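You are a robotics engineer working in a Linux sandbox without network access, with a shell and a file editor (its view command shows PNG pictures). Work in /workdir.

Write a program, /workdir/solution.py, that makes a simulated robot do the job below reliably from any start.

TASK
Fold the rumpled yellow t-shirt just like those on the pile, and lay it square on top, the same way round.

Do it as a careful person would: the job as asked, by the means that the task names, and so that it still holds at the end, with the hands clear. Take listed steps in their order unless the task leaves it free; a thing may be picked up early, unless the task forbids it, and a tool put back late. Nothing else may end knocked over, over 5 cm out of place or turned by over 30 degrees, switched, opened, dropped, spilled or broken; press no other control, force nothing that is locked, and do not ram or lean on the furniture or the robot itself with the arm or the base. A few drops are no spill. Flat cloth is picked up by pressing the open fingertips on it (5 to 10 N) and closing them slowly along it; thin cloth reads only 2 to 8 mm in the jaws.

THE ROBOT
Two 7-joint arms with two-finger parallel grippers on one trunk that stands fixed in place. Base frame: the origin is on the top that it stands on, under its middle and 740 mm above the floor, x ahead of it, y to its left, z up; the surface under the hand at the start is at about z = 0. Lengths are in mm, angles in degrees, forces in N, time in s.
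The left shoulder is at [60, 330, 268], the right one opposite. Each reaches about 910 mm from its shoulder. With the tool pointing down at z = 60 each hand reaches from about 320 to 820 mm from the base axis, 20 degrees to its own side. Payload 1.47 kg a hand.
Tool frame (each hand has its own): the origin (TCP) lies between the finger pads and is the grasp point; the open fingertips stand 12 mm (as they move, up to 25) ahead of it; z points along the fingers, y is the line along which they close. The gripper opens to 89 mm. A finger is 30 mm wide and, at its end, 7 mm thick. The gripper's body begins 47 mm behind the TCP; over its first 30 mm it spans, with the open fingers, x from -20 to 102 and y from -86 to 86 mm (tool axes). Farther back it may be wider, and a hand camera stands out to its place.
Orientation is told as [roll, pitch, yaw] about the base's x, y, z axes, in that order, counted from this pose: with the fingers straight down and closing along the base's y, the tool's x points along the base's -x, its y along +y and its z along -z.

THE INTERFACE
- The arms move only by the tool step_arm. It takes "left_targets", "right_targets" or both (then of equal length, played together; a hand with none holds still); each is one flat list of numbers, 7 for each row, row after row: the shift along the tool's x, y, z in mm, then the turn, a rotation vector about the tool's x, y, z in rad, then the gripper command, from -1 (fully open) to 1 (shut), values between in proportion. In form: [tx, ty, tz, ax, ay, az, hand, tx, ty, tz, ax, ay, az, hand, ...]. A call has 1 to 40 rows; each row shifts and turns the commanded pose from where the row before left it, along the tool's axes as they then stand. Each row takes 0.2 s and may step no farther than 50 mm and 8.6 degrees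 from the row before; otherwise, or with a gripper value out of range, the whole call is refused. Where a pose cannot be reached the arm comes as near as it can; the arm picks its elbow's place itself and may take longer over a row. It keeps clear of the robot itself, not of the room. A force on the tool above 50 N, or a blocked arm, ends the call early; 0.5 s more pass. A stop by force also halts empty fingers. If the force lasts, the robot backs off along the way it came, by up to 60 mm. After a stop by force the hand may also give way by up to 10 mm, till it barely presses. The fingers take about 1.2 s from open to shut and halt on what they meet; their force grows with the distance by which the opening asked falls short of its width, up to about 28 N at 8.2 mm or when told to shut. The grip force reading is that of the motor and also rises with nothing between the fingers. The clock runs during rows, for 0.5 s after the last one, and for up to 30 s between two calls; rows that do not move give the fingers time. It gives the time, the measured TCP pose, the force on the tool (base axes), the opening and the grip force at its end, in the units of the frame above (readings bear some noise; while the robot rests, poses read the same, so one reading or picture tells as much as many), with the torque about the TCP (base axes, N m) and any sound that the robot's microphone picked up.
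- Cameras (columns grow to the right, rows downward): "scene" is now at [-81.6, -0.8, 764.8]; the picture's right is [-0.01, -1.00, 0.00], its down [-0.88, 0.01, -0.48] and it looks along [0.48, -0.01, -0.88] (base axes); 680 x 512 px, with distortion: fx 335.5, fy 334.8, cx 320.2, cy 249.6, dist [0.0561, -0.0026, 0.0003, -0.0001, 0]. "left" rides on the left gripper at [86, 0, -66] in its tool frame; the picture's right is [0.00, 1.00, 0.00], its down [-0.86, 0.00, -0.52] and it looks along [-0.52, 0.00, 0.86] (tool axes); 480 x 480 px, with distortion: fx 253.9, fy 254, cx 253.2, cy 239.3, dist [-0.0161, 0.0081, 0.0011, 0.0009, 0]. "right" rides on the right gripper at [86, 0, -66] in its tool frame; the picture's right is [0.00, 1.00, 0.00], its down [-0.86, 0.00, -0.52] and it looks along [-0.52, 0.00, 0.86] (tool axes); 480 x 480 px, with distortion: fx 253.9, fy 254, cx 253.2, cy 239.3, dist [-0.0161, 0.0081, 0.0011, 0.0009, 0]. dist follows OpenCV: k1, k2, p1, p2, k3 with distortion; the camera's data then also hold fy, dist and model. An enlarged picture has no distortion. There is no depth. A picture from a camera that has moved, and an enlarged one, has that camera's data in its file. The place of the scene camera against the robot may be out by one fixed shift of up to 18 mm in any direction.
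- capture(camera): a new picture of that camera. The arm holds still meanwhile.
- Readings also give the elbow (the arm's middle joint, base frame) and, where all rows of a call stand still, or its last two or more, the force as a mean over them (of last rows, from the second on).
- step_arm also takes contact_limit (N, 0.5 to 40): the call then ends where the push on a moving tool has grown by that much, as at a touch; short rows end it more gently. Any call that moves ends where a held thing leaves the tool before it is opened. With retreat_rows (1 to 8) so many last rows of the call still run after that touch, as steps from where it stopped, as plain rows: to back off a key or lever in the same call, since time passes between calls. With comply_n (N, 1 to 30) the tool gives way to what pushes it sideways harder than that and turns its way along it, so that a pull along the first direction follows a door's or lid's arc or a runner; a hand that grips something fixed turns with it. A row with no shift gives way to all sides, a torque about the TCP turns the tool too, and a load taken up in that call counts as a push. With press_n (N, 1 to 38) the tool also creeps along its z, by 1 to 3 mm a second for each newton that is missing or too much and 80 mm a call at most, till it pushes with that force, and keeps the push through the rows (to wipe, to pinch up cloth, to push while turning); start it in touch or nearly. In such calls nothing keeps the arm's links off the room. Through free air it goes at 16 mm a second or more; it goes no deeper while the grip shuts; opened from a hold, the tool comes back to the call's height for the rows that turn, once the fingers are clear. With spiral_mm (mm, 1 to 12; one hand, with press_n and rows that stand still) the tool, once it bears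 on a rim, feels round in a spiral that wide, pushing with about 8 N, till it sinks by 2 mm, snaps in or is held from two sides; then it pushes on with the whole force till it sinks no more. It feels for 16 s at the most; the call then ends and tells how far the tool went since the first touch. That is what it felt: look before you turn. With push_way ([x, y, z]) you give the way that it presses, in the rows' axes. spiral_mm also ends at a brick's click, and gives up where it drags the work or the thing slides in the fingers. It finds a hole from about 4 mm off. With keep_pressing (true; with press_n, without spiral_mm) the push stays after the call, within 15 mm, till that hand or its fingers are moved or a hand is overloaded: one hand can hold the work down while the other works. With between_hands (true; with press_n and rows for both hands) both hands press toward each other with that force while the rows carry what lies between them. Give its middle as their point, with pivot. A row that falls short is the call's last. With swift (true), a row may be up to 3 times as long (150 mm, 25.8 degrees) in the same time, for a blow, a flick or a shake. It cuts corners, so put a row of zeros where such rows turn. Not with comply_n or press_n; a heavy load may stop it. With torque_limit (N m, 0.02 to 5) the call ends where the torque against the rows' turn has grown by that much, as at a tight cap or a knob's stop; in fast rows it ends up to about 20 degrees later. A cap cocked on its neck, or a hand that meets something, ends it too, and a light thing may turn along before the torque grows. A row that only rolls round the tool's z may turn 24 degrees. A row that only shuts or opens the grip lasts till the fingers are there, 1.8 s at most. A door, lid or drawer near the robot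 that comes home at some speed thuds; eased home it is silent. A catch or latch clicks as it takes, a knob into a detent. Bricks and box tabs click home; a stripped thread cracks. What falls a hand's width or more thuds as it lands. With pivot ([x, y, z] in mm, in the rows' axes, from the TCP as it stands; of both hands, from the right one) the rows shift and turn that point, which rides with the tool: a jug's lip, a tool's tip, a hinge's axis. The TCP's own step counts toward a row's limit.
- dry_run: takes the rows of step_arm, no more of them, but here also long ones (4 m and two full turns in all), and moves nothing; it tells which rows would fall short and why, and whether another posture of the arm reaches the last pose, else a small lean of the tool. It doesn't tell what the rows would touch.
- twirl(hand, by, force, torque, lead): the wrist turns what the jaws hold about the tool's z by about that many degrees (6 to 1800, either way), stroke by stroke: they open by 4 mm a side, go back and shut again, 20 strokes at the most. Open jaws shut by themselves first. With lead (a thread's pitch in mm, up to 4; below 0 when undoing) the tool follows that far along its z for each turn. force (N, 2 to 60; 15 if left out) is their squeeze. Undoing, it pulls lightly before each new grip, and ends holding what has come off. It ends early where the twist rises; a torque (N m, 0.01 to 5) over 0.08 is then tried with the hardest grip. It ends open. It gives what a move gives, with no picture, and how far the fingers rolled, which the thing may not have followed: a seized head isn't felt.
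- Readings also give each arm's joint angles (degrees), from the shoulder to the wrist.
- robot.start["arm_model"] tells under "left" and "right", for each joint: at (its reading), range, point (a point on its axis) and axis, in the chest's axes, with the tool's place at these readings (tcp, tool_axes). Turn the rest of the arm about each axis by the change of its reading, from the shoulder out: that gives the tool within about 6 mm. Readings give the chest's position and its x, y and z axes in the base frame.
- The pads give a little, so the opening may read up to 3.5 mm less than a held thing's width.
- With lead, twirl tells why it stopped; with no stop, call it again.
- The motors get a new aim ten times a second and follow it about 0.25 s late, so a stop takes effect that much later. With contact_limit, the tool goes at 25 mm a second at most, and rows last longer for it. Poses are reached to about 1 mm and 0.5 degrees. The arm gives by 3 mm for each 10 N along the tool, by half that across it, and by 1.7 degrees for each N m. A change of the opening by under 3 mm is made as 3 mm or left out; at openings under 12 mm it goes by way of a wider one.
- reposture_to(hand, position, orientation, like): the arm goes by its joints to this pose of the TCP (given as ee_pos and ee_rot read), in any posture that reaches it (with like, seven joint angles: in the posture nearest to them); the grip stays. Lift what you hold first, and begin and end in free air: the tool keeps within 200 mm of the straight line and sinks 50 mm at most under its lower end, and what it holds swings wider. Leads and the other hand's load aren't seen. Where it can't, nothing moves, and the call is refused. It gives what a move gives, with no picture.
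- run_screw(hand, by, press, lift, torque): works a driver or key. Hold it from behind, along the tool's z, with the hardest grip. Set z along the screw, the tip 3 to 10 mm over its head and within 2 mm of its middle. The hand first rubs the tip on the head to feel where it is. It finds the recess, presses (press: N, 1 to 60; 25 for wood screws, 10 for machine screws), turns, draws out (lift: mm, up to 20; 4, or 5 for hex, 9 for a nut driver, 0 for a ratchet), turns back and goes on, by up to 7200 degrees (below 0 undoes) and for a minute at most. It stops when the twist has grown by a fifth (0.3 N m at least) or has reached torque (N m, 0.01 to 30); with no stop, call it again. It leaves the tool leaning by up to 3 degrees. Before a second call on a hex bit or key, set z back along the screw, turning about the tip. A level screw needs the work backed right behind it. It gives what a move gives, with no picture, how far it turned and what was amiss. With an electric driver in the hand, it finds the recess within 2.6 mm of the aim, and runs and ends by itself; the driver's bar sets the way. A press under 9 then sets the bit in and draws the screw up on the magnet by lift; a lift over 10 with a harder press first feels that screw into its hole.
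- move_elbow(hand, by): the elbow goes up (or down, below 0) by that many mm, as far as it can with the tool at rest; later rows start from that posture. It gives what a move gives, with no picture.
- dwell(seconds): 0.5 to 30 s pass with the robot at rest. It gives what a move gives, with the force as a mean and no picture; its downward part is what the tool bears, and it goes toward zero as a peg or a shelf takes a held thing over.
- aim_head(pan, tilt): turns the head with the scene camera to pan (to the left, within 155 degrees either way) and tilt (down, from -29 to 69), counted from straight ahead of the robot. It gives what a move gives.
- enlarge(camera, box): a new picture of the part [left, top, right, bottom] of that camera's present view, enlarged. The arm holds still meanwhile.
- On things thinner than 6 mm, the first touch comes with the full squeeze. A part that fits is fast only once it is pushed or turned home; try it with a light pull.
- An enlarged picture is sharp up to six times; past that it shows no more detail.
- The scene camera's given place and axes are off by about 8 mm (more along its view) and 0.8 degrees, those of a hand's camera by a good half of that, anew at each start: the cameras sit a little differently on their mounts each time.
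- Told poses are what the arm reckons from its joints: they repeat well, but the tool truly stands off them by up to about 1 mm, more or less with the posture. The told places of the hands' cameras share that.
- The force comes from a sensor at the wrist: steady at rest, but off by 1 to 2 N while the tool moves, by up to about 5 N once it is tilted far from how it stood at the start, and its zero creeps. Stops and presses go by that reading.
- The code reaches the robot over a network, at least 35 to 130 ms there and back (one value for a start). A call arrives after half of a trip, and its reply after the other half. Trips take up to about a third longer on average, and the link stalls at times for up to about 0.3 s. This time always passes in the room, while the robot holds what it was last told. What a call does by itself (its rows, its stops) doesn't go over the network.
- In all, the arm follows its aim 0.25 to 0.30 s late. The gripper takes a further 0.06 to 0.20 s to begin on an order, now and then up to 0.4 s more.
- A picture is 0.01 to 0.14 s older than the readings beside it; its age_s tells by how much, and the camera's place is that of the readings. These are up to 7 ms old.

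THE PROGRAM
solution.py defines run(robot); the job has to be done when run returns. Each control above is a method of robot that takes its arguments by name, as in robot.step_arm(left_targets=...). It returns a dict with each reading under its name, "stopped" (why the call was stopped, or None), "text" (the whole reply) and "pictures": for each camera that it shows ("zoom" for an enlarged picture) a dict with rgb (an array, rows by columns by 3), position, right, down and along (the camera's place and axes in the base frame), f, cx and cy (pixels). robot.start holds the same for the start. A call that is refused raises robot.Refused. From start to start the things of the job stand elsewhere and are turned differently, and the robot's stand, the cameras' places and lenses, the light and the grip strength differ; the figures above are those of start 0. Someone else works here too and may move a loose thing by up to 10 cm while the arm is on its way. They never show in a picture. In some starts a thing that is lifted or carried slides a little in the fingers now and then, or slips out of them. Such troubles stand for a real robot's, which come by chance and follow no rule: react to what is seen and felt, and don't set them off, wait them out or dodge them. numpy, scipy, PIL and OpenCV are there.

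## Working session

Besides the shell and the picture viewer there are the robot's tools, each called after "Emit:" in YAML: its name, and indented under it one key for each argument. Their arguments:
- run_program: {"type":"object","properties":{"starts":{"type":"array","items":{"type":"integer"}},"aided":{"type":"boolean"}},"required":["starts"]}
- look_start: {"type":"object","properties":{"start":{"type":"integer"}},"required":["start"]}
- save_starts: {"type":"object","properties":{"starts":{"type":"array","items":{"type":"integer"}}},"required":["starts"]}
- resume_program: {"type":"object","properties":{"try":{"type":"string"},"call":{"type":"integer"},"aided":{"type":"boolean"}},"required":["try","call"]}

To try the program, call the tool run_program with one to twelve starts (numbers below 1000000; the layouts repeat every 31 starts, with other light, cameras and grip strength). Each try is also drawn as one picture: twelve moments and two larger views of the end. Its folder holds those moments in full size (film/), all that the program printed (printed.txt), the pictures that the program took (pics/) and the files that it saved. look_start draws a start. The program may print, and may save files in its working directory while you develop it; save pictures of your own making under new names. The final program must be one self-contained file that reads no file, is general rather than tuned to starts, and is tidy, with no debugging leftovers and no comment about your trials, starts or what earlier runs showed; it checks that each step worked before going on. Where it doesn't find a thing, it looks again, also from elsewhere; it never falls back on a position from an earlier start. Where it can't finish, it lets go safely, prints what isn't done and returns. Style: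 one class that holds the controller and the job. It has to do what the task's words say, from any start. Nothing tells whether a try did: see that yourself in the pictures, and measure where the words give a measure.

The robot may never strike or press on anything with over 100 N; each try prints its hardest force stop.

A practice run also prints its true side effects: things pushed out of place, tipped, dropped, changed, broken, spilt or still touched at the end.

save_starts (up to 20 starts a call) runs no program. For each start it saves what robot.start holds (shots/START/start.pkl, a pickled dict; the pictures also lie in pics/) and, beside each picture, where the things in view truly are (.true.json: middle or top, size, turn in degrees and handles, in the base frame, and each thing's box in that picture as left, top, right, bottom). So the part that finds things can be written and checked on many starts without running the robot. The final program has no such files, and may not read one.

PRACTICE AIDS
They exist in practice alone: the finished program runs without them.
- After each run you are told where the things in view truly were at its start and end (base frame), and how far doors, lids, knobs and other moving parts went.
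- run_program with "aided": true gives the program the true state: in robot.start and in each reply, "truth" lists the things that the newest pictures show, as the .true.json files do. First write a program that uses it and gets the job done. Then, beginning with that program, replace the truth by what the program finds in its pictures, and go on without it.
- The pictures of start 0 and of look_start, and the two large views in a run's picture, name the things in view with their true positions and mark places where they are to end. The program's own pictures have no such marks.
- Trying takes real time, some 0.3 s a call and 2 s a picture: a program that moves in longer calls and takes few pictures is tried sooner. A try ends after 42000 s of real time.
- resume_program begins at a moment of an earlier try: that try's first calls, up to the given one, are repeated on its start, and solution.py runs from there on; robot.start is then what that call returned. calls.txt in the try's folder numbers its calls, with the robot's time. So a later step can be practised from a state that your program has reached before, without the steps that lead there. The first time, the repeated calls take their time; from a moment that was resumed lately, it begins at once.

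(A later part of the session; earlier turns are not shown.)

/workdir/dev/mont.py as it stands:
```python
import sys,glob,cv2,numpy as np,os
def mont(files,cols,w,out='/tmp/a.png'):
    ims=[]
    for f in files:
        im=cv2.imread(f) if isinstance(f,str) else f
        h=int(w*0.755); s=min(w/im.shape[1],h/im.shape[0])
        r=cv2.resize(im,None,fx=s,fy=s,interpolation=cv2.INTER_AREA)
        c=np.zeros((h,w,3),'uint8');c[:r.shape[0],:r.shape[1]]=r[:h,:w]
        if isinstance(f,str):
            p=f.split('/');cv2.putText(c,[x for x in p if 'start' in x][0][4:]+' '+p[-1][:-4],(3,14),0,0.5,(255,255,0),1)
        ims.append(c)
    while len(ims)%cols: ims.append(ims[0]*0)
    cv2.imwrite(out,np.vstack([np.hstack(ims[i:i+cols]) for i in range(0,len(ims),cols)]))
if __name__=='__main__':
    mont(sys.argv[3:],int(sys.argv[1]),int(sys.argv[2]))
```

View /workdir/start0/pics/000_scene.png

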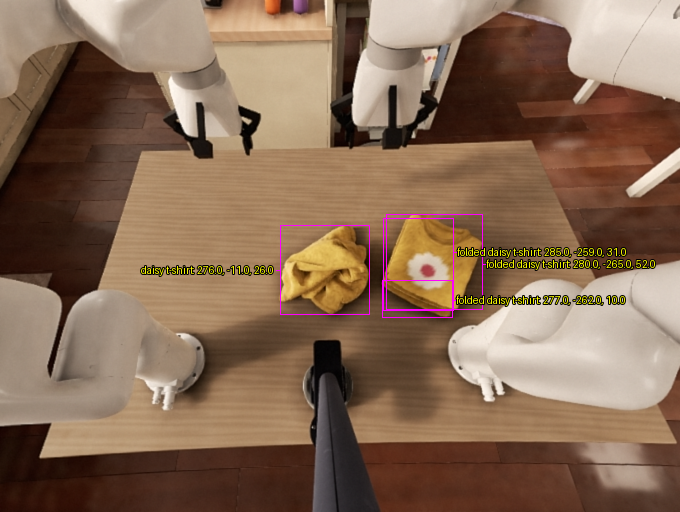

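```bash
cd /workdir; ls runs; ls runs/006_start0 runs/006_start0/pics; cat dev/e4.py; cat dev/mock.py; cat dev/pics.py dev/ld.py
```

```text
003_start0
004_start11
004_start12
004_start17
004_start3
004_start4
004_start9
005_start4
006_start11
006_start12
006_start13
006_start17
006_start20
006_start24
006_start28
006_start3
006_start30
006_start5
006_start8
006_start9
007_start13
008_start12


class Exp(Logged):
    def look(s,name):
        pic=s.zoom(at_height([[x,s.y0+y] for x in(100,700) for y in(-380,380)],0))
        s.dump(name,pic=pic)
        return s.see_shirt(pic)
    def grasp_pose(s,h,tip,d,final,others={},inset=20,op=50):
        p=tip-inset*unit(d); best=None
        for hd in s.headings(h,p,d):
            pose=np.r_[p,TIP+6,hd,0,0,op]
            end=hd+wrap(final-d)
            cost=max(abs(s.twist(h,pose)),abs(end))+5*max(0,30-s.clearance({h:pose,**others}))
            if best is None or cost<best[0]: best=cost,pose
        s.outward[h]=d-best[1][3]
        print('grasp',h,tip,round(d),np.round(best[1]),round(best[0]))
        return best[1]
    def facing(s,h,xy,d):
        hd=s.pose[h][3]+wrap(d-s.outward[h]-s.pose[h][3]); a=bearing(np.array(xy)-SHOULDER[h])
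        return np.clip(hd,a-150,a+150)
    def pair(s,x,z,w,splay=0):
        return {h:s.goal(h,(xy:=np.array([x,s.y0+SIDE[h]*w/2])),z,s.facing(h,xy,SIDE[h]*(90+splay)),lean=(0,0)) for h in HANDS}
    def width(s): return length(s.pose['left'][:2]-s.pose['right'][:2])
    def which(s,p):
        t=s.truth(); P=np.array(t['own_corners']+[t['neck']],float)[:,:len(p)]
        d=length(P-p); return int(np.argmin(d)),round(d.min())
    def job(s):
        for h in HANDS: s.set_posture(h)
        r=s.robot.aim_head(pan=0,tilt=52); s.reading=r
        s.scene=s.robot.capture(camera='scene')['pictures']['scene']
        s.calibrate()
        s.move({h:s.parked(h) for h in HANDS},100)
        s.scene=s.robot.capture(camera='scene')['pictures']['scene']
        s.find_table(s.scene); s.pile=s.find_pile(s.scene,62)
        pic=s.zoom(at_height(s.pile[:2]+[[-190,-190],[190,190],[-190,190],[190,-190]],62)); s.dump('pile',pic=pic)
        s.pile=s.find_pile(pic,62)
        print([x for x in s.reading['truth'] if 'folded' in x['name']][:1])
        s.y0=max(0,s.pile[1]+420) if s.pile[1]<0 else min(0,s.pile[1]-420)
        var=int(s.truth()['centre'][0]+s.truth()['centre'][1])%4
        cloth,_=s.look('heap'); tips=s.tips(cloth); print('tips',[(t[0],round(t[1]),round(t[2])) for t in tips],'var',var)
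        neck=np.array(s.truth()['neck'][:2])
        tip=min(tips,key=lambda t:length(t[0]-neck)) if var else min(tips,key=lambda t:length(t[0]-s.truth()['own_corners'][3][:2]))
        h='left' if tip[0][1]>s.y0*0.5 else 'right'; o=OTHER[h]
        s.pinch({h:s.grasp_pose(h,tip[0],tip[1],90*SIDE[h])})
        xy=np.array([400,s.y0-SIDE[h]*110])
        s.travel({h:[s.goal(h,z=250),s.goal(h,xy,570,s.facing(h,xy,90*SIDE[h]))]})
        s.move({h:[s.pose[h]]*2})
        p=s.pose[h][:3]; drop,_=s.see_hanging(p+[0,40,0],p-[0,40,0]); print('drop',drop,s.which(p))
        s.travel({h:[s.goal(h,xy+[0,SIDE[h]*15],min(570,drop+30)),s.goal(h,xy+[0,SIDE[h]*330],max(70,drop-220))]},30)
        cloth,_=s.look('drag')
        P=s.grid[cloth]; far=P[np.argmin(P[:,1]*SIDE[h])]
        tip=min(s.tips(cloth),key=lambda t:t[0][1]*SIDE[h]); print('far',far,tip,s.which(tip[0]))
        s.pinch({o:s.grasp_pose(o,tip[0],tip[1],90*SIDE[o])})
        for k in range(3):
            w=min(s.width(),400) if k==0 else s.width()-25
            s.travel({h:[s.goal(h,z=max(s.pose[h][2],140)),s.pair(400,490,w)[h]] for h in HANDS})
            if not all(s.holds(h) for h in HANDS): print('not held'); return
            s.move(s.pair(400,490,min(w+220,560)),5,contact_limit=3)
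            ids={h:s.which(s.pose[h][:3]) for h in HANDS}; w=s.width(); print('width',w,ids)
            drop,daisy=s.see_hanging(s.pose['left'][:3],s.pose['right'][:3]); print('drop',drop,'daisy',daisy)
            paired={ids['left'][0],ids['right'][0]} in({0,1},{2,3})
            sg=1 if paired and daisy<1500 else -1
            end=600 if sg>0 else 160
            start=np.clip(end-sg*(drop+70),150,620); w-=4
            s.travel(s.pair(start,min(490,drop+25),w))
            s.travel(s.pair(end,TIP+12,w,-35*sg),28)
            if paired or k==2:
                s.move({h:s.goal(h,opening=50) for h in HANDS})
                s.move({h:[s.goal(h,z=120),s.parked(h)] for h in HANDS},100)
            cloth,_=s.look(f'lay{k}'); tips=s.tips(cloth); print('tips',[(t[0],round(t[1]),round(t[2]),s.which(t[0])) for t in tips])
            if k==2: return
            if paired:
                C=np.array(s.truth()['own_corners'],float)[[2,3] if ids['left'][0]<2 else [0,1],:2]; C=C[np.argsort(-C[:,1])]
                c=s.grid[cloth].mean(0); poses={}
                for h,p in zip(HANDS,C):
                    tip=min(tips,key=lambda t:length(t[0]-p))
                    if length(tip[0]-p)>45: tip=p,bearing(p-c)
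                    poses[h]=s.grasp_pose(h,tip[0],tip[1],90*SIDE[h],poses)
                s.pinch(poses); continue
            tip=max(tips,key=lambda t:t[0][0]); i=s.which(tip[0])[0]
            keep=min(HANDS,key=lambda h:(ids[h][0]!=i^1,ids[h][0]==4,ids[h][1])); o=OTHER[keep]
            s.move({o:s.goal(o,opening=50)})
            s.pinch({o:s.grasp_pose(o,tip[0],tip[1],90*SIDE[o])})
def run(robot):
    try: Exp(robot).job()
    except Lost as e: print('LOST',e)
"""crude offline stand-in for the robot: for catching logic / reach bugs only"""
import numpy as np,cv2,pickle,json,sys,os
from scipy.spatial.transform import Rotation as Rot
from scipy.spatial import Delaunay
import kin
from geo import project
HALF=np.array([[0,0],[0,150],[270,146],[255,205],[355,232],[402,150],[430,62],[412,0]],float)
if os.path.exists('/workdir/dev/half.npy'): HALF=np.load('/workdir/dev/half.npy')
POLY=np.vstack([HALF[1:],HALF[-2:0:-1]*[1,-1]])
def mesh(h=26):
    B=[]
    for a,b in zip(POLY,np.roll(POLY,-1,0)):
        n=max(1,int(round(np.linalg.norm(b-a)/h))); B+=[a+(b-a)*k/n for k in range(n)]
    c=POLY.astype('f')
    I=[(x,y+(h/2 if i%2 else 0)) for i,x in enumerate(np.arange(0,460,h*.87)) for y in np.arange(-260,261,h)]
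    V=np.array(B+[p for p in I if cv2.pointPolygonTest(c,tuple(map(float,p)),True)>h*.55])
    T=Delaunay(V).simplices
    T=np.array([t for t in T if cv2.pointPolygonTest(c,tuple(map(float,V[t].mean(0))),True)>1])
    E={}
    for t in T:
        for k in range(3): E.setdefault(tuple(sorted((t[k],t[k-1]))),[]).append(t[k-2])
    return V,T,np.array(list(E)),np.array([v for v in E.values() if len(v)==2])
def layouts():
    return pickle.load(open('/workdir/dev/layouts.pkl','rb'))
class Refused(Exception): pass
class Mock:
    Refused=Refused
    def __init__(s,start,out=None,flat=None):
        s.out=out; s.n=0; s.clock=0; s.rng=np.random.default_rng(start); s.issues=[]
        st=pickle.load(open(f'/workdir/shots/{start%31}/start.pkl','rb')); L=layouts()[start%31]
        s.tablepoly,s.pile,heap=L['table'],L['pile'].copy(),L['heap']
        s.cam={k:v for k,v in st['pictures']['scene'].items() if k!='rgb'}
        s.err=np.r_[s.rng.normal(0,7,3),s.rng.normal(0,.008,3)]
        s.q={h:np.array(st[h+'_joint angles']) for h in('left','right')}
        s.cmd={h:kin.fk(h,s.q[h])[:2] for h in s.q}; s.cur=dict(s.cmd); s.w={h:88.8 for h in s.q}; s.held={h:None for h in s.q}; s.F={h:np.zeros(3) for h in s.q}
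        s.V,s.T,s.E,s.B=mesh(); V=s.V
        s.rest=np.linalg.norm(V[s.E[:,0]]-V[s.E[:,1]],axis=1); s.brest=np.linalg.norm(V[s.B[:,0]]-V[s.B[:,1]],axis=1)
        s.A=np.zeros((len(V),len(s.E)),'f'); s.A[s.E[:,0],np.arange(len(s.E))]=1; s.A[s.E[:,1],np.arange(len(s.E))]=-1
        from scipy.sparse import csr_matrix
        s.A=csr_matrix(s.A)
        s.key=[np.argmin(np.linalg.norm(V-p,axis=1)) for p in(HALF[1],HALF[1]*[1,-1],HALF[4],HALF[4]*[1,-1],HALF[-1])]
        s.land=np.zeros(len(V))
        from scipy.sparse.csgraph import shortest_path
        s.G=np.linalg.norm(V[:,None]-V,axis=-1)
        if flat is None:
            U=V-[215,0]; tri=lambda x,a:np.abs((x-a)%(4*a)-2*a)-a
            X=np.c_[tri(U[:,0]+.3*U[:,1],85),tri(U[:,1]-.2*U[:,0]+20,80)]; X[:,0]+=np.maximum(0,40-s.G[s.key[4]]*.6)*np.sign(X[s.key[4],0])
            a=np.arctan2(*(heap[1]-heap[0])[::-1])-np.arctan2(*X[s.key[4]][::-1])
            X=X@np.array([[np.cos(a),np.sin(a)],[-np.sin(a),np.cos(a)]])+heap[0]; s.awake=0
        else:
            a=np.radians(flat[2]); X=((V-[215,0])*[1,-1])@np.array([[np.cos(a),np.sin(a)],[-np.sin(a),np.cos(a)]])+flat[:2]; s.awake=0
        s.X=np.c_[X,np.full(len(V),2.)]; s.vel=s.X*0
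        s.start=s.reading(); s.start['pictures']={'scene':s.render(s.cam)}; s.start['arm_model']=st['arm_model']
    def floor(s,X):
        a=np.radians(s.pile[2]); d=(X[:,:2]-s.pile[:2])@np.array([[np.cos(a),-np.sin(a)],[np.sin(a),np.cos(a)]])
        return np.where((abs(d[:,0])<112)&(abs(d[:,1])<92)&(X[:,2]>40),64,2.)
    def sim(s,old,dur):
        s.clock+=dur
        if any(v is not None for v in s.held.values()): s.awake=1.
        if s.awake<=0: return
        s.awake-=dur; n=int(round(dur/.01)); dt=.01
        for k in range(n):
            t=(k+1)/n; s.vel[:,2]-=9810*dt*.6; s.vel*=.96; P=s.X+s.vel*dt; pins=[]
            fl=s.floor(s.X)
            for h,v in s.held.items():
                if v is not None:
                    p=old[h][0]*(1-t)+s.cur[h][0]*t; R=old[h][1]*(1-t)+s.cur[h][1]*t
                    pins.append((v[0],p+v[1]@R.T))
            touch=P[:,2]<=fl; P[touch,:2]=s.X[touch,:2]; base=P.copy()
            for it in range(14):
                d=P[s.E[:,0]]-P[s.E[:,1]]; l=np.sqrt((d*d).sum(1))+1e-6
                c=(l-s.rest)/l; c=np.where(c<0,c*.3,c)
                P-=.33*(s.A@(d*c[:,None]))
                for i,x in pins:
                    if it%4==1:
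                        d=P-x[0]; l=np.linalg.norm(d,axis=1)+1e-6; P=x[0]+d*np.minimum(1,(s.G[i[0]]*1.01+8)/l)[:,None]
                    P[i]=x
                P[:,2]=np.maximum(P[:,2],fl)
            on=P[:,2]<=fl+.01
            for i,x in pins: on[i]=False
            m=P[on,:2]-s.X[on,:2]; l=np.linalg.norm(m,axis=1,keepdims=True)+1e-9; P[on,:2]=s.X[on,:2]+m*np.maximum(0,1-.5/l)
            s.land[P[:,2]>fl+15]=s.clock+t*dur
            s.vel=(P-s.X)/dt; s.vel[on]*=.3; s.X=P
    def truth(s):
        K=np.round(s.X[s.key]).tolist()
        return [{'name':'daisy t-shirt','centre':np.round(s.X.mean(0)).tolist(),'own_corners':K[:4],'neck':K[4],'lies_open':0},{'name':'folded daisy t-shirt','centre':[*s.pile[:2],52],'yaw':s.pile[2]-90}]
    def reading(s,stopped=None):
        r={'stopped':stopped,'text':'','pictures':{},'clock':round(s.clock,1),'truth':s.truth()}
        for h in s.q:
            p,R=s.cur[h]
            r.update({h+'_ee_pos':np.round(p,1).tolist(),h+'_ee_rot':Rot.from_matrix(R@kin.R0).as_euler('xyz',degrees=True).tolist(),h+'_wrist_force':s.F[h].tolist(),h+'_gripper_width':round(s.w[h],1),h+'_finger_force':0,h+'_joint angles':s.q[h].tolist(),h+'_elbow':kin.fk(h,s.q[h])[3][3].tolist()})
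        return r
    def issue(s,*a): s.issues.append(a); print('MOCK!',round(s.clock,1),*a)
    def step_arm(s,left_targets=None,right_targets=None,swift=False,contact_limit=None,press_n=None,**kw):
        A={h:np.array(v,float).reshape(-1,7) for h,v in(('left',left_targets),('right',right_targets)) if v is not None}
        k=3 if swift else 1
        assert len({len(a) for a in A.values()})==1
        for h,a in A.items():
            if not 1<=len(a)<=40 or np.linalg.norm(a[:,:3],axis=1).max()>50*k or np.degrees(np.linalg.norm(a[:,3:6],axis=1).max())>8.6*k or abs(a[:,6]).max()>1 or not np.isfinite(a).all(): raise Refused('rows '+str(a))
        stop=None; short=set()
        for i in range(len(a)):
            old=dict(s.cur)
            for h,a in A.items():
                p,R=s.cmd[h]; p,R=p+R@a[i,:3],R@Rot.from_rotvec(a[i,3:6]).as_matrix()
                s.F[h]=np.zeros(3)
                if press_n: p=np.r_[p[:2],s.floor(np.array([[*p[:2],100.]]))[0]+24]; s.F[h]=np.array([0,0,press_n*1.])
                s.cmd[h]=p,R
                q=s.q[h].copy(); q[2]*=.85; q,e,an=kin.ik(h,p,R,q,25); s.q[h]=q
                if e>3 or an>2:
                    if h not in short: s.issue('short',h,np.round(p),round(e),round(an),np.round(q))
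                    short.add(h); s.cur[h]=kin.fk(h,q)[:2]
                else: s.cur[h]=p,R
                p,R=s.cur[h]; w=(1-a[i,6])*44.4; d=(s.X-p)@R
                if p[2]<20: s.issue('low',h,p)
                if contact_limit and p[2]-24<s.floor(np.array([[*p[:2],100.]]))[0]+1: stop='touch'
                if w<5 and s.w[h]>=5 and s.held[h] is None:
                    j=np.flatnonzero((abs(d[:,0])<20)&(abs(d[:,1])<24)&(d[:,2]<36)&(d[:,2]>-30))
                    if len(j): j=j[np.argsort(np.linalg.norm(d[j,:2],axis=1))]; s.held[h]=j,d[j]*[1,.6,1]
                if w>=8: s.held[h]=None
                s.w[h]=max(w,4 if s.held[h] is not None else 0)
            if all(v is not None for v in s.held.values()):
                over=np.linalg.norm(s.cur['left'][0]-s.cur['right'][0])-s.G[np.ix_(s.held['left'][0],s.held['right'][0])].min()-15
                if over>0 and contact_limit: stop='taut'
                if over>25: s.issue('overstretched',round(over))
            s.sim(old,.2)
            if s.check: s.check(s)
            if stop: break
        for h in short: s.cmd[h]=s.cur[h]
        s.sim(s.cur,.5); s.clock+=.1
        return s.reading(stop)
    check=None
    def dwell(s,seconds): s.sim(s.cur,seconds); return s.reading()
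    def reposture_to(s,hand,position,orientation,like):
        s.cmd[hand]=s.cur[hand]=np.array(position,float),kin.rpy(*orientation); s.q[hand]=kin.ik(hand,*s.cur[hand],like)[0]; s.clock+=3; return s.reading()
    def aim_head(s,pan,tilt):
        R=Rot.from_euler('ZY',[pan,tilt],degrees=True).as_matrix()
        s.cam.update(along=R[:,0],right=-R[:,1],down=-R[:,2],position=np.array([-70,0,775.])); return s.reading()
    def render(s,cam):
        c=dict(cam); R=Rot.from_rotvec(s.err[3:]); c['position']=cam['position']+s.err[:3]
        for k in('right','down','along'): c[k]=R.apply(cam[k])
        im=np.zeros((512,680,3),'uint8'); im[:]=(80,42,30); items=[]
        def px(P): return np.round(np.clip(np.stack(project(c,P),-1),-5000,5000)*16).astype('int32')
        def poly(P,col,hull=False):
            p=px(P); cv2.fillPoly(im,[cv2.convexHull(p) if hull else p],col,cv2.LINE_AA,4)
        T=np.vstack([np.linspace(a,b,12) for a,b in zip(s.tablepoly,np.roll(s.tablepoly,-1,0))]); poly(np.c_[T,np.zeros(len(T))],(160,128,98))
        a=np.radians(s.pile[2]); M=np.array([[np.cos(a),np.sin(a)],[-np.sin(a),np.cos(a)]])
        O=np.array([[-.5,-.5],[.43,-.5],[.5,-.3],[.5,.3],[.43,.5],[-.5,.5]])*[222,183]@M+s.pile[:2]
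        poly(np.vstack([np.c_[O,[z]*6] for z in(20,62)]),(190,145,48),True)
        ring=np.c_[np.cos(t:=np.linspace(0,6.28,20)),np.sin(t)]
        for r,col in((52,(205,200,190)),(17,(175,60,70))): poly(np.c_[(ring*r+[-40,0])@M+s.pile[:2],[62]*20],col)
        X=s.X; N=np.cross(X[s.T[:,1]]-X[s.T[:,0]],X[s.T[:,2]]-X[s.T[:,0]]); C=X[s.T].mean(1); front=((c['position']-C)*N).sum(1)>0
        U=s.V[s.T].mean(1); r=np.linalg.norm(U-[280,0],axis=1); P=px(X)
        for i in range(len(s.T)):
            col=(190,145,48)
            if front[i] and r[i]<52: col=(205,200,190) if r[i]>17 else (175,60,70)
            items.append((np.linalg.norm(C[i]-c['position']) if C[i,2]>75 else 5000-s.land[s.T[i]].mean(),P[s.T[i]],col))
        for h in s.q:
            p,R=s.cur[h]; Pj=kin.fk(h,s.q[h])[3]; w=s.w[h]/2
            box=lambda lo,hi:p+np.array([[x,y,z] for x in(lo[0],hi[0]) for y in(lo[1],hi[1]) for z in(lo[2],hi[2])])@R.T
            for lo,hi,col in(((-15,w,-47),(15,w+7,24.5),(20,20,20)),((-15,-w-7,-47),(15,-w,24.5),(20,20,20)),((-28,-40,-230),(28,40,-47),(200,200,200)),((72,-15,-85),(100,15,-55),(20,20,20))):
                b=box(lo,hi); items.append((np.linalg.norm(b.mean(0)-c['position']),cv2.convexHull(px(b)),col))
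            for a,b in((p-247*R[:,2],Pj[4]),(Pj[4],Pj[3]),(Pj[3],Pj[0]),(Pj[0],Pj[0]*[1,1,0])):
                for x in np.linspace(a,b,9):
                    if (x-c['position'])@c['along']>120: items.append((np.linalg.norm(x-c['position']),px(x+52*(ring[:,:1]*c['right']+ring[:,1:]*c['down'])),(200,200,200)))
        for d,p,col in sorted(items,key=lambda t:-t[0]): cv2.fillPoly(im,[p],col,cv2.LINE_8,4)
        s.n+=1
        if s.out: cv2.imwrite(f'{s.out}/{s.n:03d}.png',im[...,::-1])
        return dict(cam,rgb=im)
    def capture(s,camera):
        r=s.reading(); r['pictures']={camera:s.render(s.cam)}; return r
    def enlarge(s,camera,box):
        assert box[0]>=0 and box[1]>=0 and box[2]<=680 and box[3]<=512 and box[2]>box[0] and box[3]>box[1],box
        k=min(680/(box[2]-box[0]),512/(box[3]-box[1])); c={a:b for a,b in s.cam.items() if a not in('dist','fy')}
        c.update(f=c['f']*k,cx=340+(c['cx']-(box[0]+box[2])/2)*k,cy=256+(c['cy']-(box[1]+box[3])/2)*k)
        r=s.reading(); r['pictures']={'zoom':s.render(c)}; return r
if __name__=='__main__':
    import shutil,runpy,time
    for st in map(int,sys.argv[1:]):
        out=f'/tmp/mock/start{st}'; shutil.rmtree(out,ignore_errors=True); os.makedirs(out); os.chdir(out)
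        m=Mock(st,out); t=time.time(); runpy.run_path('/workdir/solution.py')['run'](m)
        print('== start',st,'clock',round(m.clock),'issues',len(m.issues),'real',round(time.time()-t))
import sys,glob
sys.path.insert(0,'/workdir/dev')
from mont import mont
# usage: pics.py RUN starts(comma) slice cols width
run,st,sl,cols,w=sys.argv[1:6]
F=[]
for s in st.split(','):
    f=sorted(glob.glob(f'/workdir/runs/{run}_start{s}/pics/*zoom.png'))
    F+=eval('f['+sl+']') if ':' in sl else [f[i] for i in eval('['+sl+']') if -len(f)<=i<len(f)]
mont(F,int(cols),int(w))
import pickle,numpy as np,cv2,sys
sys.path.insert(0,'/workdir/dev')
from core import *
class R: pass
def load(f,cls=ShirtFolder):
    d=pickle.load(open(f,'rb')); r=R(); r.start=dict(d['reading'],pictures={'scene':d['scene']})
    s=cls(r); s.camera_error=d['err']; s.wood=d['wood']; s.pile=d['pile']; s.pose=d['pose']; s.table=d['table'].astype(float)
    return s,d
def top(s,pic,c,half=300,z=4,k=1.5,ang=0):
    u,v=np.meshgrid(np.arange(half,-half,-1/k),np.arange(half,-half,-1/k),indexing='ij')
    P=placed(np.stack([u,v],-1),np.array(c,float),ang); im=np.ascontiguousarray(s.resample(pic,at_height(P,z))[...,::-1])
    def px(p):
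        q=np.asarray(p,float)[...,:2]-c; return np.round(np.stack([half-q@unit(ang+90),half-q@unit(ang)],-1)*k).astype(int)
    return im,pxls: cannot access 'runs/006_start0': No such file or directory
ls: cannot access 'runs/006_start0/pics': No such file or directory
```

```bash
cd /workdir; python3 dev/pics.py 006 3,9,11 3: 5 400; ls runs/006_start3/pics runs/006_start3; cat runs/006_start3/log.txt | head -120
```

```text
runs/006_start3:
calls.txt
drag.pkl
film
film.png
heap.pkl
lay0.pkl
log.txt
pics
pile.pkl
printed.txt
solution.py

runs/006_start3/pics:
000_left.json
000_left.png
000_right.json
000_right.png
000_scene.json
000_scene.png
005_scene.json
005_scene.png
007_zoom.json
007_zoom.png
009_zoom.json
009_zoom.png
012_zoom.json
012_zoom.png
014_scene.json
014_scene.png
015_zoom.json
015_zoom.png
016_zoom.json
016_zoom.png
024_zoom.json
024_zoom.png
027_zoom.json
027_zoom.png
035_zoom.json
035_zoom.png
039_zoom.json
039_zoom.png
t=10.7 {'swift': True} rows=6 
     l [420, 230, 150, -18, 33, -81, 0] at [419.9, 230.3, 149.6] miss 0.5 F [1.1, -1.3, 0.0] w 0.0 19.0 q [40, 26, -64, 153, 96, 110, -115]
     r [420, -230, 150, 18, 33, 81, 0] at [420.0, -230.1, 150.4] miss 0.4 F [-3.5, 0.7, -1.9] w 0.0 19.5 q [40, 26, -64, 153, 95, 110, -115]
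zoom ([[313.0, -21.0, 1.0], [277.0, 35.0, 1.0], [253.0, 71.0, 5.0], [364.0, -86.0, 1.0]], [290.0, 100.0, 1.0], 0.24)
fingertip left 0.98936886 15 -1
fingertip right 0.9862772 13 14
t=12.7 {'swift': True} rows=2 
     l [285, 110, 140, -11, 30, -86, 0] at [311.5, 134.0, 141.1] miss 35.8 F [1.2, -0.6, -0.2] w 0.0 18.9 q [55, 12, -64, 173, 102, 100, -118]
     r [285, -110, 140, 11, 30, 86, 0] at [308.9, -132.6, 142.0] miss 33.0 F [-4.0, 0.9, -1.7] w 0.0 19.3 q [55, 12, -64, 173, 102, 101, -118]
zoom ([[313.0, -21.0, 1.0], [277.0, 35.0, 1.0], [253.0, 71.0, 5.0], [364.0, -86.0, 1.0]], [290.0, 100.0, 1.0], 0.24)
fingertip left 0.98162836 17 -1
fingertip right 0.97165596 14 13
t=14.7 {'swift': True} rows=2 
     l [430, 90, 130, -21, 27, -91, 0] at [428.3, 90.5, 130.1] miss 1.8 F [1.2, -0.8, -0.2] w 0.0 19.6 q [48, 34, -46, 150, 120, 114, -113]
     r [430, -90, 130, 21, 27, 91, 0] at [430.3, -90.0, 130.2] miss 0.4 F [-3.9, 0.8, -1.7] w 0.0 19.0 q [49, 34, -46, 150, 120, 114, -113]
zoom ([[313.0, -21.0, 1.0], [277.0, 35.0, 1.0], [253.0, 71.0, 5.0], [364.0, -86.0, 1.0]], [290.0, 100.0, 1.0], 0.24)
fingertip left 0.9796794 16 -2
fingertip right 0.9718589 13 12
calibration [ 0.1 -0.2  0.1 -0.   0.3  0.2  0.2  0.4 -0.4 -0.3 -0.3  0.  -1.6 -0.6
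  0.   0.1  0.4 -0.5] [-1.6053e+01 -5.7010e+00  2.2300e-01  1.0000e-03  4.0000e-03 -5.0000e-03]
t=18.0 {'swift': True} rows=6 
     l [370, 340, 330, 0, 0, 0, 50] at [368.5, 337.9, 330.1] miss 2.6 F [0.2, -0.1, 0.1] w 49.9 0.1 q [3, -34, -3, 130, -2, 83, 1]
     r [370, -340, 330, 0, 0, 0, 50] at [370.2, -339.4, 330.1] miss 0.6 F [0.2, 0.1, 0.1] w 49.9 0.0 q [4, -33, -4, 130, -2, 83, 1]
edge 0.0 275 403.5
edge 90.0 266 499.5
edge 180.0 46 268.5
edge 270.0 257 697.5
pile [ 300.5 -345.9    3.8  201.1  177.6] 0.91 daisy [ 252.49382716 -346.2962963 ]
zoom ([[313.0, -21.0, 1.0], [277.0, 35.0, 1.0], [253.0, 71.0, 5.0], [364.0, -86.0, 1.0]], [290.0, 100.0, 1.0], 0.24)
pile [ 297.9 -346.6    3.7  200.1  174.9] 0.91 daisy [ 251.82758621 -346.6091954 ]
[{'name': 'folded daisy t-shirt', 'centre': [302.0, -350.0, 52.0], 'size': [189.0, 229.0, 21.0], 'yaw': -87.0, 'tilt': 0, 'foot_top_z': [42.0, 62.0]}]
zoom ([[313.0, -21.0, 1.0], [277.0, 35.0, 1.0], [253.0, 71.0, 5.0], [364.0, -86.0, 1.0]], [290.0, 100.0, 1.0], 0.24)
tips [(array([252., 120.]), 120, 84), (array([ 396., -112.]), -56, 121), (array([184.,  14.]), 166, 125), (array([ 318., -122.]), -94, 136), (array([354.,  82.]), 41, 146)] var 0
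grasp right [ 396. -112.] -56 [385. -95.  30. 124.   0.   0.  50.] 90
t=22.2 {'swift': True} rows=8 
     r [385, -95, 110, 124, 0, 0, 50] at [385.5, -96.8, 110.3] miss 1.6 F [-0.5, 0.4, 0.0] w 49.9 0.0 q [37, -2, -1, 141, 0, 41, -88]
t=23.4  rows=3 
     r [385, -95, 30, 124, 0, 0, 50] at [385.7, -96.6, 30.6] miss 1.5 F [-0.1, 0.1, 0.3] w 49.9 0.1 q [36, 10, -1, 144, 0, 27, -89]
t=27.9 {'press_n': 7} rows=9 
     r [385, -95, 31, 124, 0, 0, 0] at [385.8, -96.5, 28.5] miss 2.6 F [-0.9, -0.9, 7.1] w 4.7 23.5 q [36, 10, 0, 144, 0, 26, -89]
t=31.8  rows=16 
     r [400, 183, 570, 90, 0, 0, 0] at [400.1, 184.9, 565.9] miss 4.4 F [-1.1, -0.1, -1.9] w 4.3 23.4 q [48, 16, 12, 53, -4, 79, -32]
t=32.8  rows=2 
     r [400, 185, 566, 90, 0, 0, 0] at [399.8, 185.1, 565.9] miss 0.4 F [-0.9, -0.1, -1.9] w 4.3 24.1 q [48, 16, 12, 53, -4, 79, -32]
zoom ([[412.0, 195.0, 285.0], [349.0, 282.0, 139.0], [423.0, 266.0, 159.0], [406.0, 220.0, 551.0]], [471.0, 230.0, 378.0], 0.12)
drop 510.0 (3, 39)
t=37.6  rows=16 
     r [400, -147, 290, 90, 0, 0, 0] at [400.0, -145.6, 290.0] miss 1.0 F [-0.2, 0.1, -0.5] w 4.3 23.7 q [34, -18, -4, 125, -1, 73, -60]
zoom ([[380.0, -146.0, 5.0], [328.0, 80.0, 1.0], [402.0, 103.0, 10.0], [400.0, -121.0, 259.0]], [439.0, -100.0, 72.0], 0.23)
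far [356. 120.] (array([360., 120.]), np.float64(83.68585124443261), np.float32(126.01186)) (2, 45)
grasp left [360. 120.] 84 [358. 100.  30. -96.   0.   0.  50.] 90
t=40.8 {'swift': True} rows=7 
     l [358, 100, 110, -96, 0, 0, 50] at [356.6, 100.9, 111.4] miss 2.0 F [-0.2, -0.2, 0.1] w 49.9 0.0 q [34, -7, 4, 146, 1, 41, -60]
t=42.1  rows=3 
     l [358, 100, 30, -96, 0, 0, 50] at [357.2, 100.4, 30.1] miss 0.8 F [-0.2, 0.1, 0.3] w 49.9 0.0 q [33, 6, 4, 148, -1, 26, -58]
t=46.1 {'press_n': 7} rows=9 
     l [358, 100, 31, -96, 0, 0, 0] at [358.5, 98.9, 27.4] miss 3.6 F [-0.9, 0.1, 7.2] w 7.0 17.7 q [33, 7, 4, 148, -1, 25, -58]
t=49.8  rows=11 
     l [400, 198, 490, -90, 0, 0, 0] at [397.6, 197.0, 487.2] miss 3.8 F [0.2, -0.1, -0.3] w 6.6 17.0 q [26, -14, -3, 88, -1, 106, -67]
     r [400, -51, 490, 90, 0, 0, 0] at [399.3, -49.8, 490.5] miss 1.6 F [-0.1, -0.2, -0.2] w 4.3 23.5 q [37, 1, 3, 71, 0, 107, -50]
t=55.2 {'contact_limit': 3} rows=23 STOP stopped in row 23 (right hand): the force on the tool changed by as much as was asked; the
     l [400, 308, 490, -90, 0, 0, 0] at [400.0, 300.0, 489.1] miss 7.9 F [0.1, -2.6, -0.1] w 6.6 17.4 q [22, -18, -12, 91, -4, 107, -81]
     r [400, -161, 490, 90, 0, 0, 0] at [398.7, -153.4, 490.5] miss 7.8 F [-0.2, 2.1, 0.0] w 4.3 24.0 q [31, -11, -3, 84, 0, 106, -62]
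width 453.40186369268486 {'left': (1, 48), 'right': (3, 39)}
zoom ([[382.0, 86.0, 297.0], [395.0, 275.0, 448.0], [439.0, 213.0, 233.0], [398.0, -129.0, 460.0]], [419.0, -26.0, 299.0], 0.16)
drop 228.0 daisy 0
t=57.2  rows=6 
     l [458, 298, 253, -90, 0, 0, 0] at [458.9, 297.7, 254.0] miss 1.4 F [0.3, -2.2, -0.1] w 6.6 16.9 q [20, -14, -14, 127, -4, 67, -82]
     r [458, -151, 253, 90, 0, 0, 0] at [458.6, -152.2, 253.7] miss 1.3 F [0.0, 1.8, -0.1] w 4.3 24.4 q [29, -7, -5, 121, -1, 66, -65]
t=60.6  rows=14 
     l [160, 298, 36, -55, 0, 0, 0] at [162.7, 298.3, 38.4] miss 3.3 F [0.0, -3.9, 1.0] w 6.6 16.1 q [17, -23, 0, 175, 0, 57, -38]
     r [160, -151, 36, 55, 0, 0, 0] at [160.1, -152.7, 36.5] miss 1.4 F [0.2, 3.1, 0.7] w 3.9 23.4 q [46, -29, 22, 179, 20, 33, -7]
zoom ([[327.0, 93.0, 1.0], [159.0, 277.0, 1.0], [397.0, 238.0, 13.0], [173.0, -134.0, 5.0]], [353.0, -10.0, 2.0], 0.55)
tips [(array([162., 282.]), 127, 85, (1, 6)), (array([290., -96.]), -96, 95, (4, 107)), (array([400., 250.]), 47, 104, (2, 12)), (array([304., 252.]), 121, 118, (2, 94)), (array([ 172., -110.]), -144, 119, (3, 24)), (array([ 244., -118.]), -41, 120, (3, 73)), (array([390.,  24.]), -26, 126, (4, 50)), (array([342., -62.]), -31, 127, (4, 53))]
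t=62.4  rows=1 
     l [160, 298, 36, -55, 0, 0, 50] at [164.1, 298.4, 36.7] miss 4.1 F [3.9, -1.1, -6.8] w 49.5 0.1 q [17, -23, 0, 176, 0, 56, -38]
grasp left [400. 250.] 47 [386. 235.  30.  47.   0.   0.  50.] 90
t=63.4 {'swift': True} rows=8 
     l [386, 235, 110, 47, 0, 0, 50] at [164.1, 298.5, 36.8] miss 242.5 F [3.9, -1.3, -6.7] w 49.5 0.1 q [17, -23, 0, 176, 0, 56, -38]
LOST a hand did not get to its place
```

View /tmp/a.png

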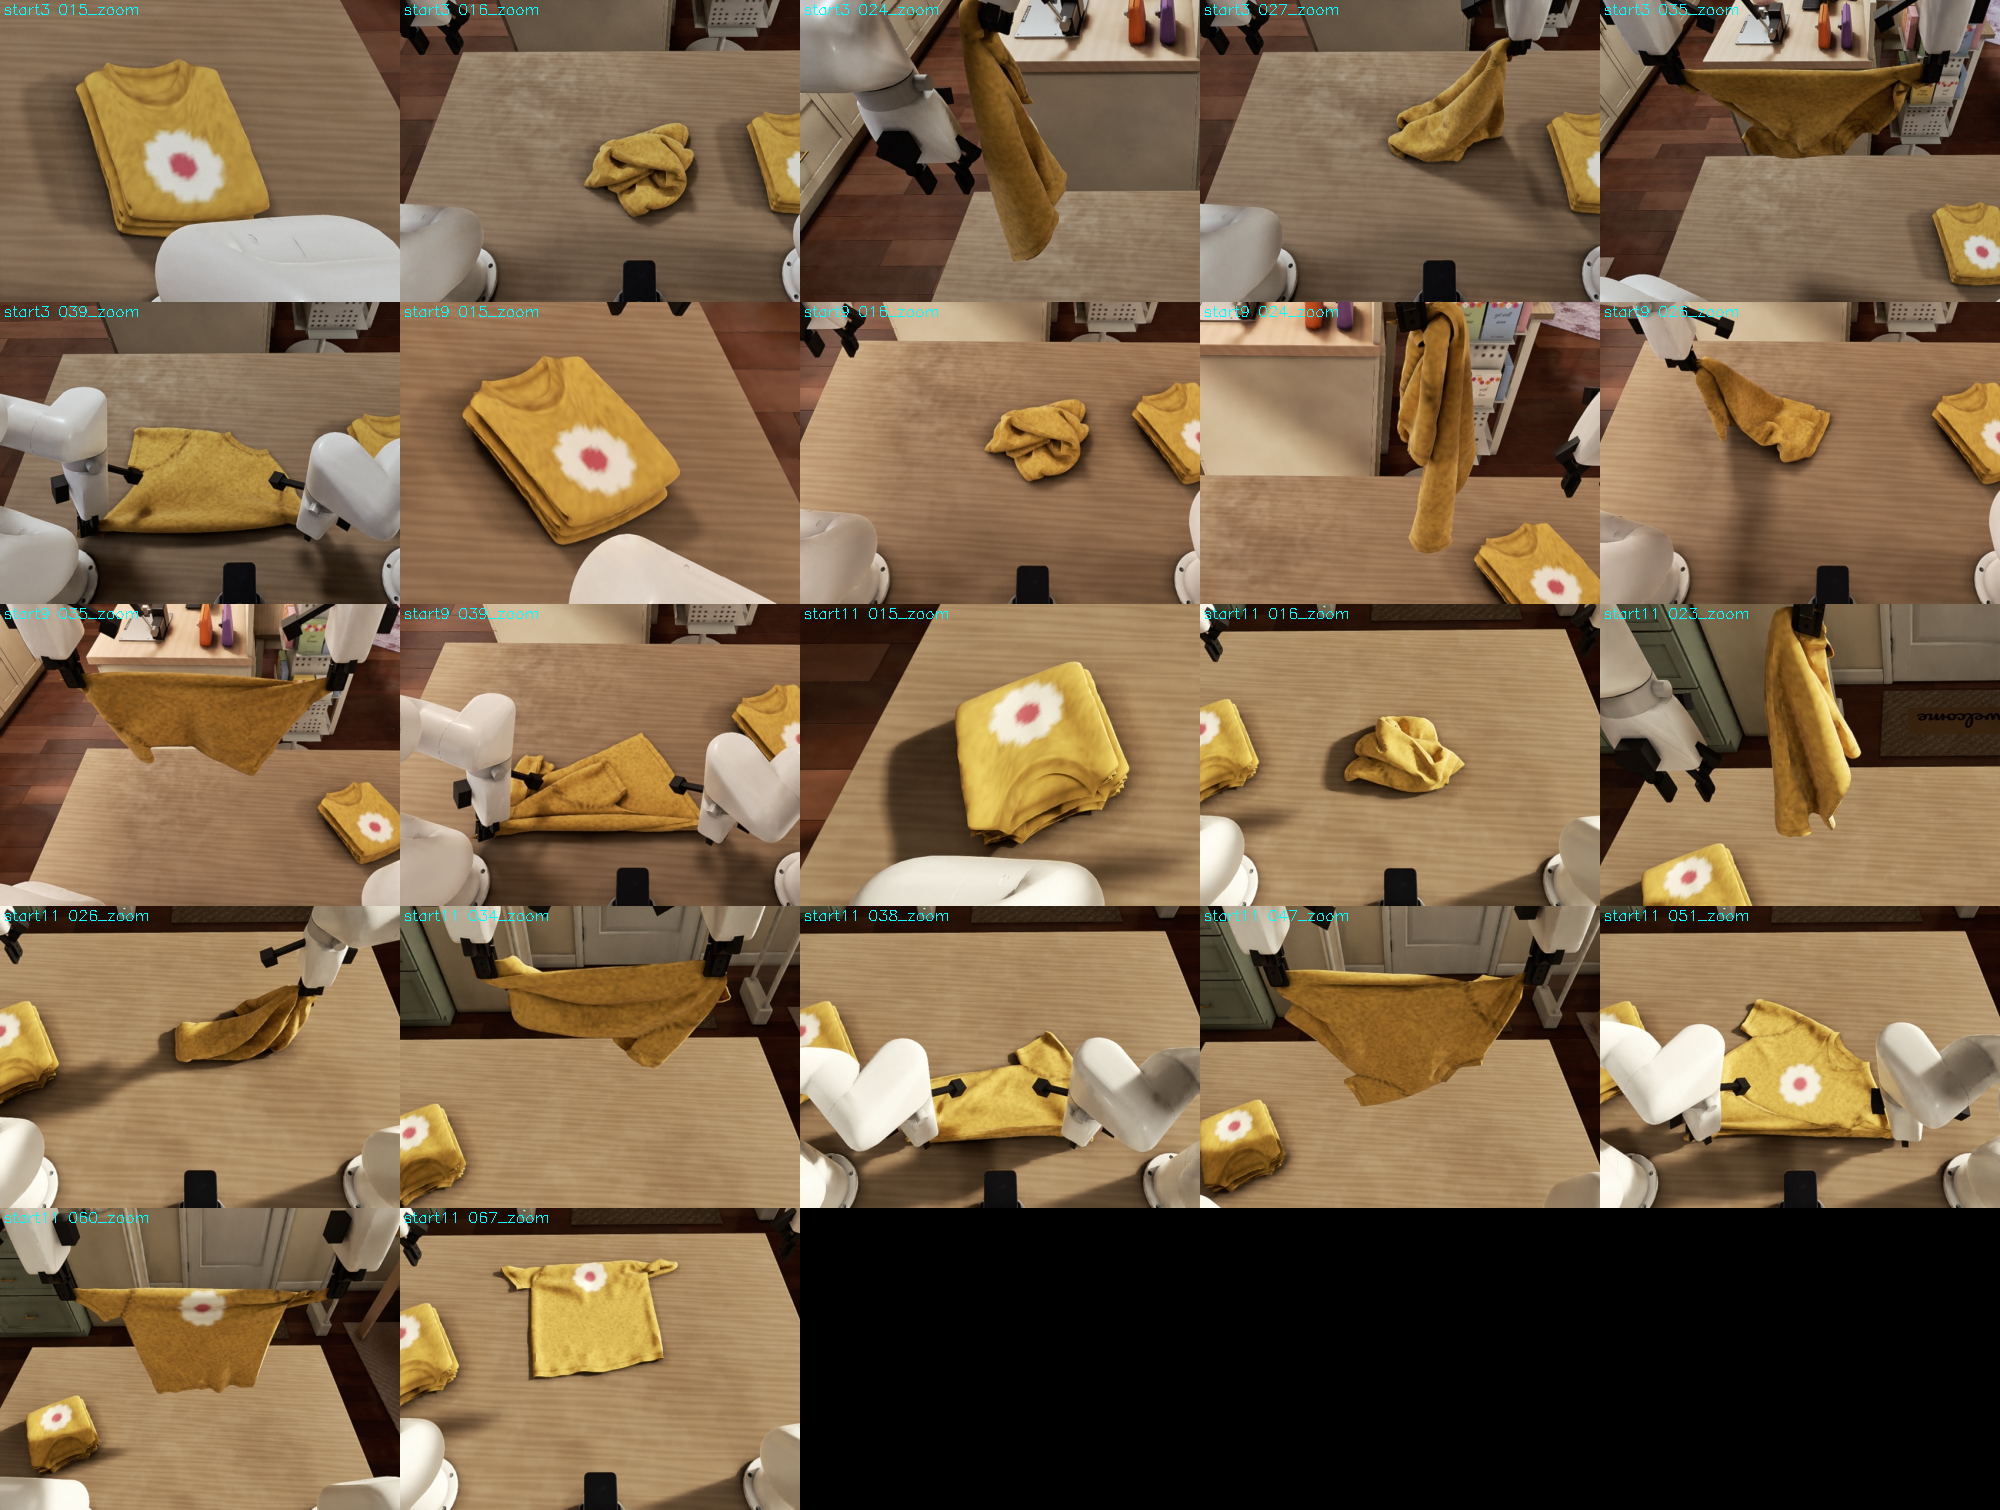

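```bash
cd /workdir/dev; sed -n '/def pinch/,/^$/p' core_v1.py; sed -n '/def headings/,$p' core_v1.py | head -70; cat t4.py; cat mont.py; head -c 1500 ../runs/006_start9/calls.txt
```

```text
    def pinch(self, poses, hover=110):
        """Set the open fingertips on the cloth, press, and close them along it."""
        above = {hand: self.goal(hand, z=hover, start=pose) for hand, pose in poses.items()}
        self.travel({hand: [self.goal(hand, z=max(hover, self.pose[hand][2])), above[hand]] for hand in poses}, 100)
        self.move({hand: self.goal(hand, z=pose[2], start=pose) for hand, pose in poses.items()}, 30)
        self.close(list(poses))

    def headings(self, hand, point, direction):
        """The headings at which the jaws close across direction, least wound first."""
        arm = bearing(point - SHOULDER[hand])
        return [arm + twist for twist in sorted((wrap(direction - arm), wrap(direction + 180 - arm)), key=abs)
                if abs(twist) < 155]

    def pinch(self, poses, hover=110):
        """Set the open fingertips on the cloth, press, and close them along it."""
        above = {hand: self.goal(hand, z=hover, start=pose) for hand, pose in poses.items()}
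        self.travel({hand: [self.goal(hand, z=max(hover, self.pose[hand][2])), above[hand]] for hand in poses}, 100)
        self.move({hand: self.goal(hand, z=pose[2], start=pose) for hand, pose in poses.items()}, 30)
        self.close(list(poses))

    def close(self, hands):
        for attempt in range(3):
            rows = {hand: [self.goal(hand, z=self.pose[hand][2] + 0.2 * (k % 2),
                                     opening=self.pose[hand][6] * np.clip(1.2 - k / 5, 0, 1)) for k in range(1, 10)]
                    for hand in hands}
            if not self.move(rows, press_n=7):
                break
            for hand in hands:
                self.pose[hand][6] = self.reading[hand + "_gripper_width"]
        for hand in hands:
            self.pose[hand][6] = 0
import pickle,numpy as np,time,runpy
src=open('/workdir/dev/core.py').read().replace('FOLDED_SIZE =','PILE_SIZE = (229.0, 189.0)\nLAY_WAY=470\nTWIST=150\nFOLDED_SIZE =',1)+open('/workdir/dev/job.py').read()
exec(src)
L=pickle.load(open('/workdir/dev/layouts.pkl','rb'))
class R: pass
for k in range(31):
    r=R(); r.start={'pictures':{'scene':{'position':np.array([-70,0,775.])}}}
    s=ShirtFolder(r); s.table=s.inside_by(s.fill(L[k]['table'])); s.table=np.full(PLAN_SHAPE,500.)
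    T=np.array(L[k]['table']); c=T.mean(0)
    for a,b in zip(T,np.roll(T,-1,0)):
        n=unit(bearing(b-a)+90); n*=np.sign(n@(a-c)); s.table=np.minimum(s.table,(a-s.grid)@n)
    s.pile=np.r_[L[k]['pile'],55]; t=time.time(); s.map_room(); t1=time.time()
    A,B=s.place_to_fold(True),s.place_to_fold(False); t2=time.time()
    print(k,s.carrier()[0],'far',A[0].astype(int),round(A[1]),'near',B[0].astype(int),round(B[1]),'drape',s.place_to_drape(455,260).astype(int),'draw',s.place_to_draw('left').astype(int),s.place_to_draw('right').astype(int))
print(t1-t,t2-t1)
import sys,glob,cv2,numpy as np,os
def mont(files,cols,w,out='/tmp/a.png'):
    ims=[]
    for f in files:
        im=cv2.imread(f) if isinstance(f,str) else f
        h=int(w*0.755); s=min(w/im.shape[1],h/im.shape[0])
        r=cv2.resize(im,None,fx=s,fy=s,interpolation=cv2.INTER_AREA)
        c=np.zeros((h,w,3),'uint8');c[:r.shape[0],:r.shape[1]]=r[:h,:w]
        if isinstance(f,str):
            p=f.split('/');cv2.putText(c,[x for x in p if 'start' in x][0][4:]+' '+p[-1][:-4],(3,14),0,0.5,(255,255,0),1)
        ims.append(c)
    while len(ims)%cols: ims.append(ims[0]*0)
    cv2.imwrite(out,np.vstack([np.hstack(ims[i:i+cols]) for i in range(0,len(ims),cols)]))
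if __name__=='__main__':
    mont(sys.argv[3:],int(sys.argv[1]),int(sys.argv[2]))
1 3.8 s reposture_to
2 7.2 s reposture_to
3 8.4 s aim_head
4 8.4 s capture
5 10.7 s step_arm
6 10.7 s enlarge
7 12.9 s step_arm
8 13.0 s enlarge
9 14.0 s step_arm
10 14.1 s enlarge
11 17.3 s step_arm
12 17.4 s capture
13 18.0 s enlarge
14 18.2 s enlarge
15 20.8 s step_arm
16 22.0 s step_arm
17 26.6 s step_arm
18 31.0 s step_arm
19 31.9 s step_arm
20 32.0 s enlarge
21 36.0 s step_arm
22 36.1 s enlarge
23 39.4 s step_arm
24 41.3 s step_arm
25 45.7 s step_arm
26 49.4 s step_arm
27 54.8 s step_arm
28 54.9 s enlarge
29 56.7 s step_arm
30 61.2 s step_arm
31 61.2 s enlarge
32 63.5 s step_arm
33 64.3 s step_arm
```

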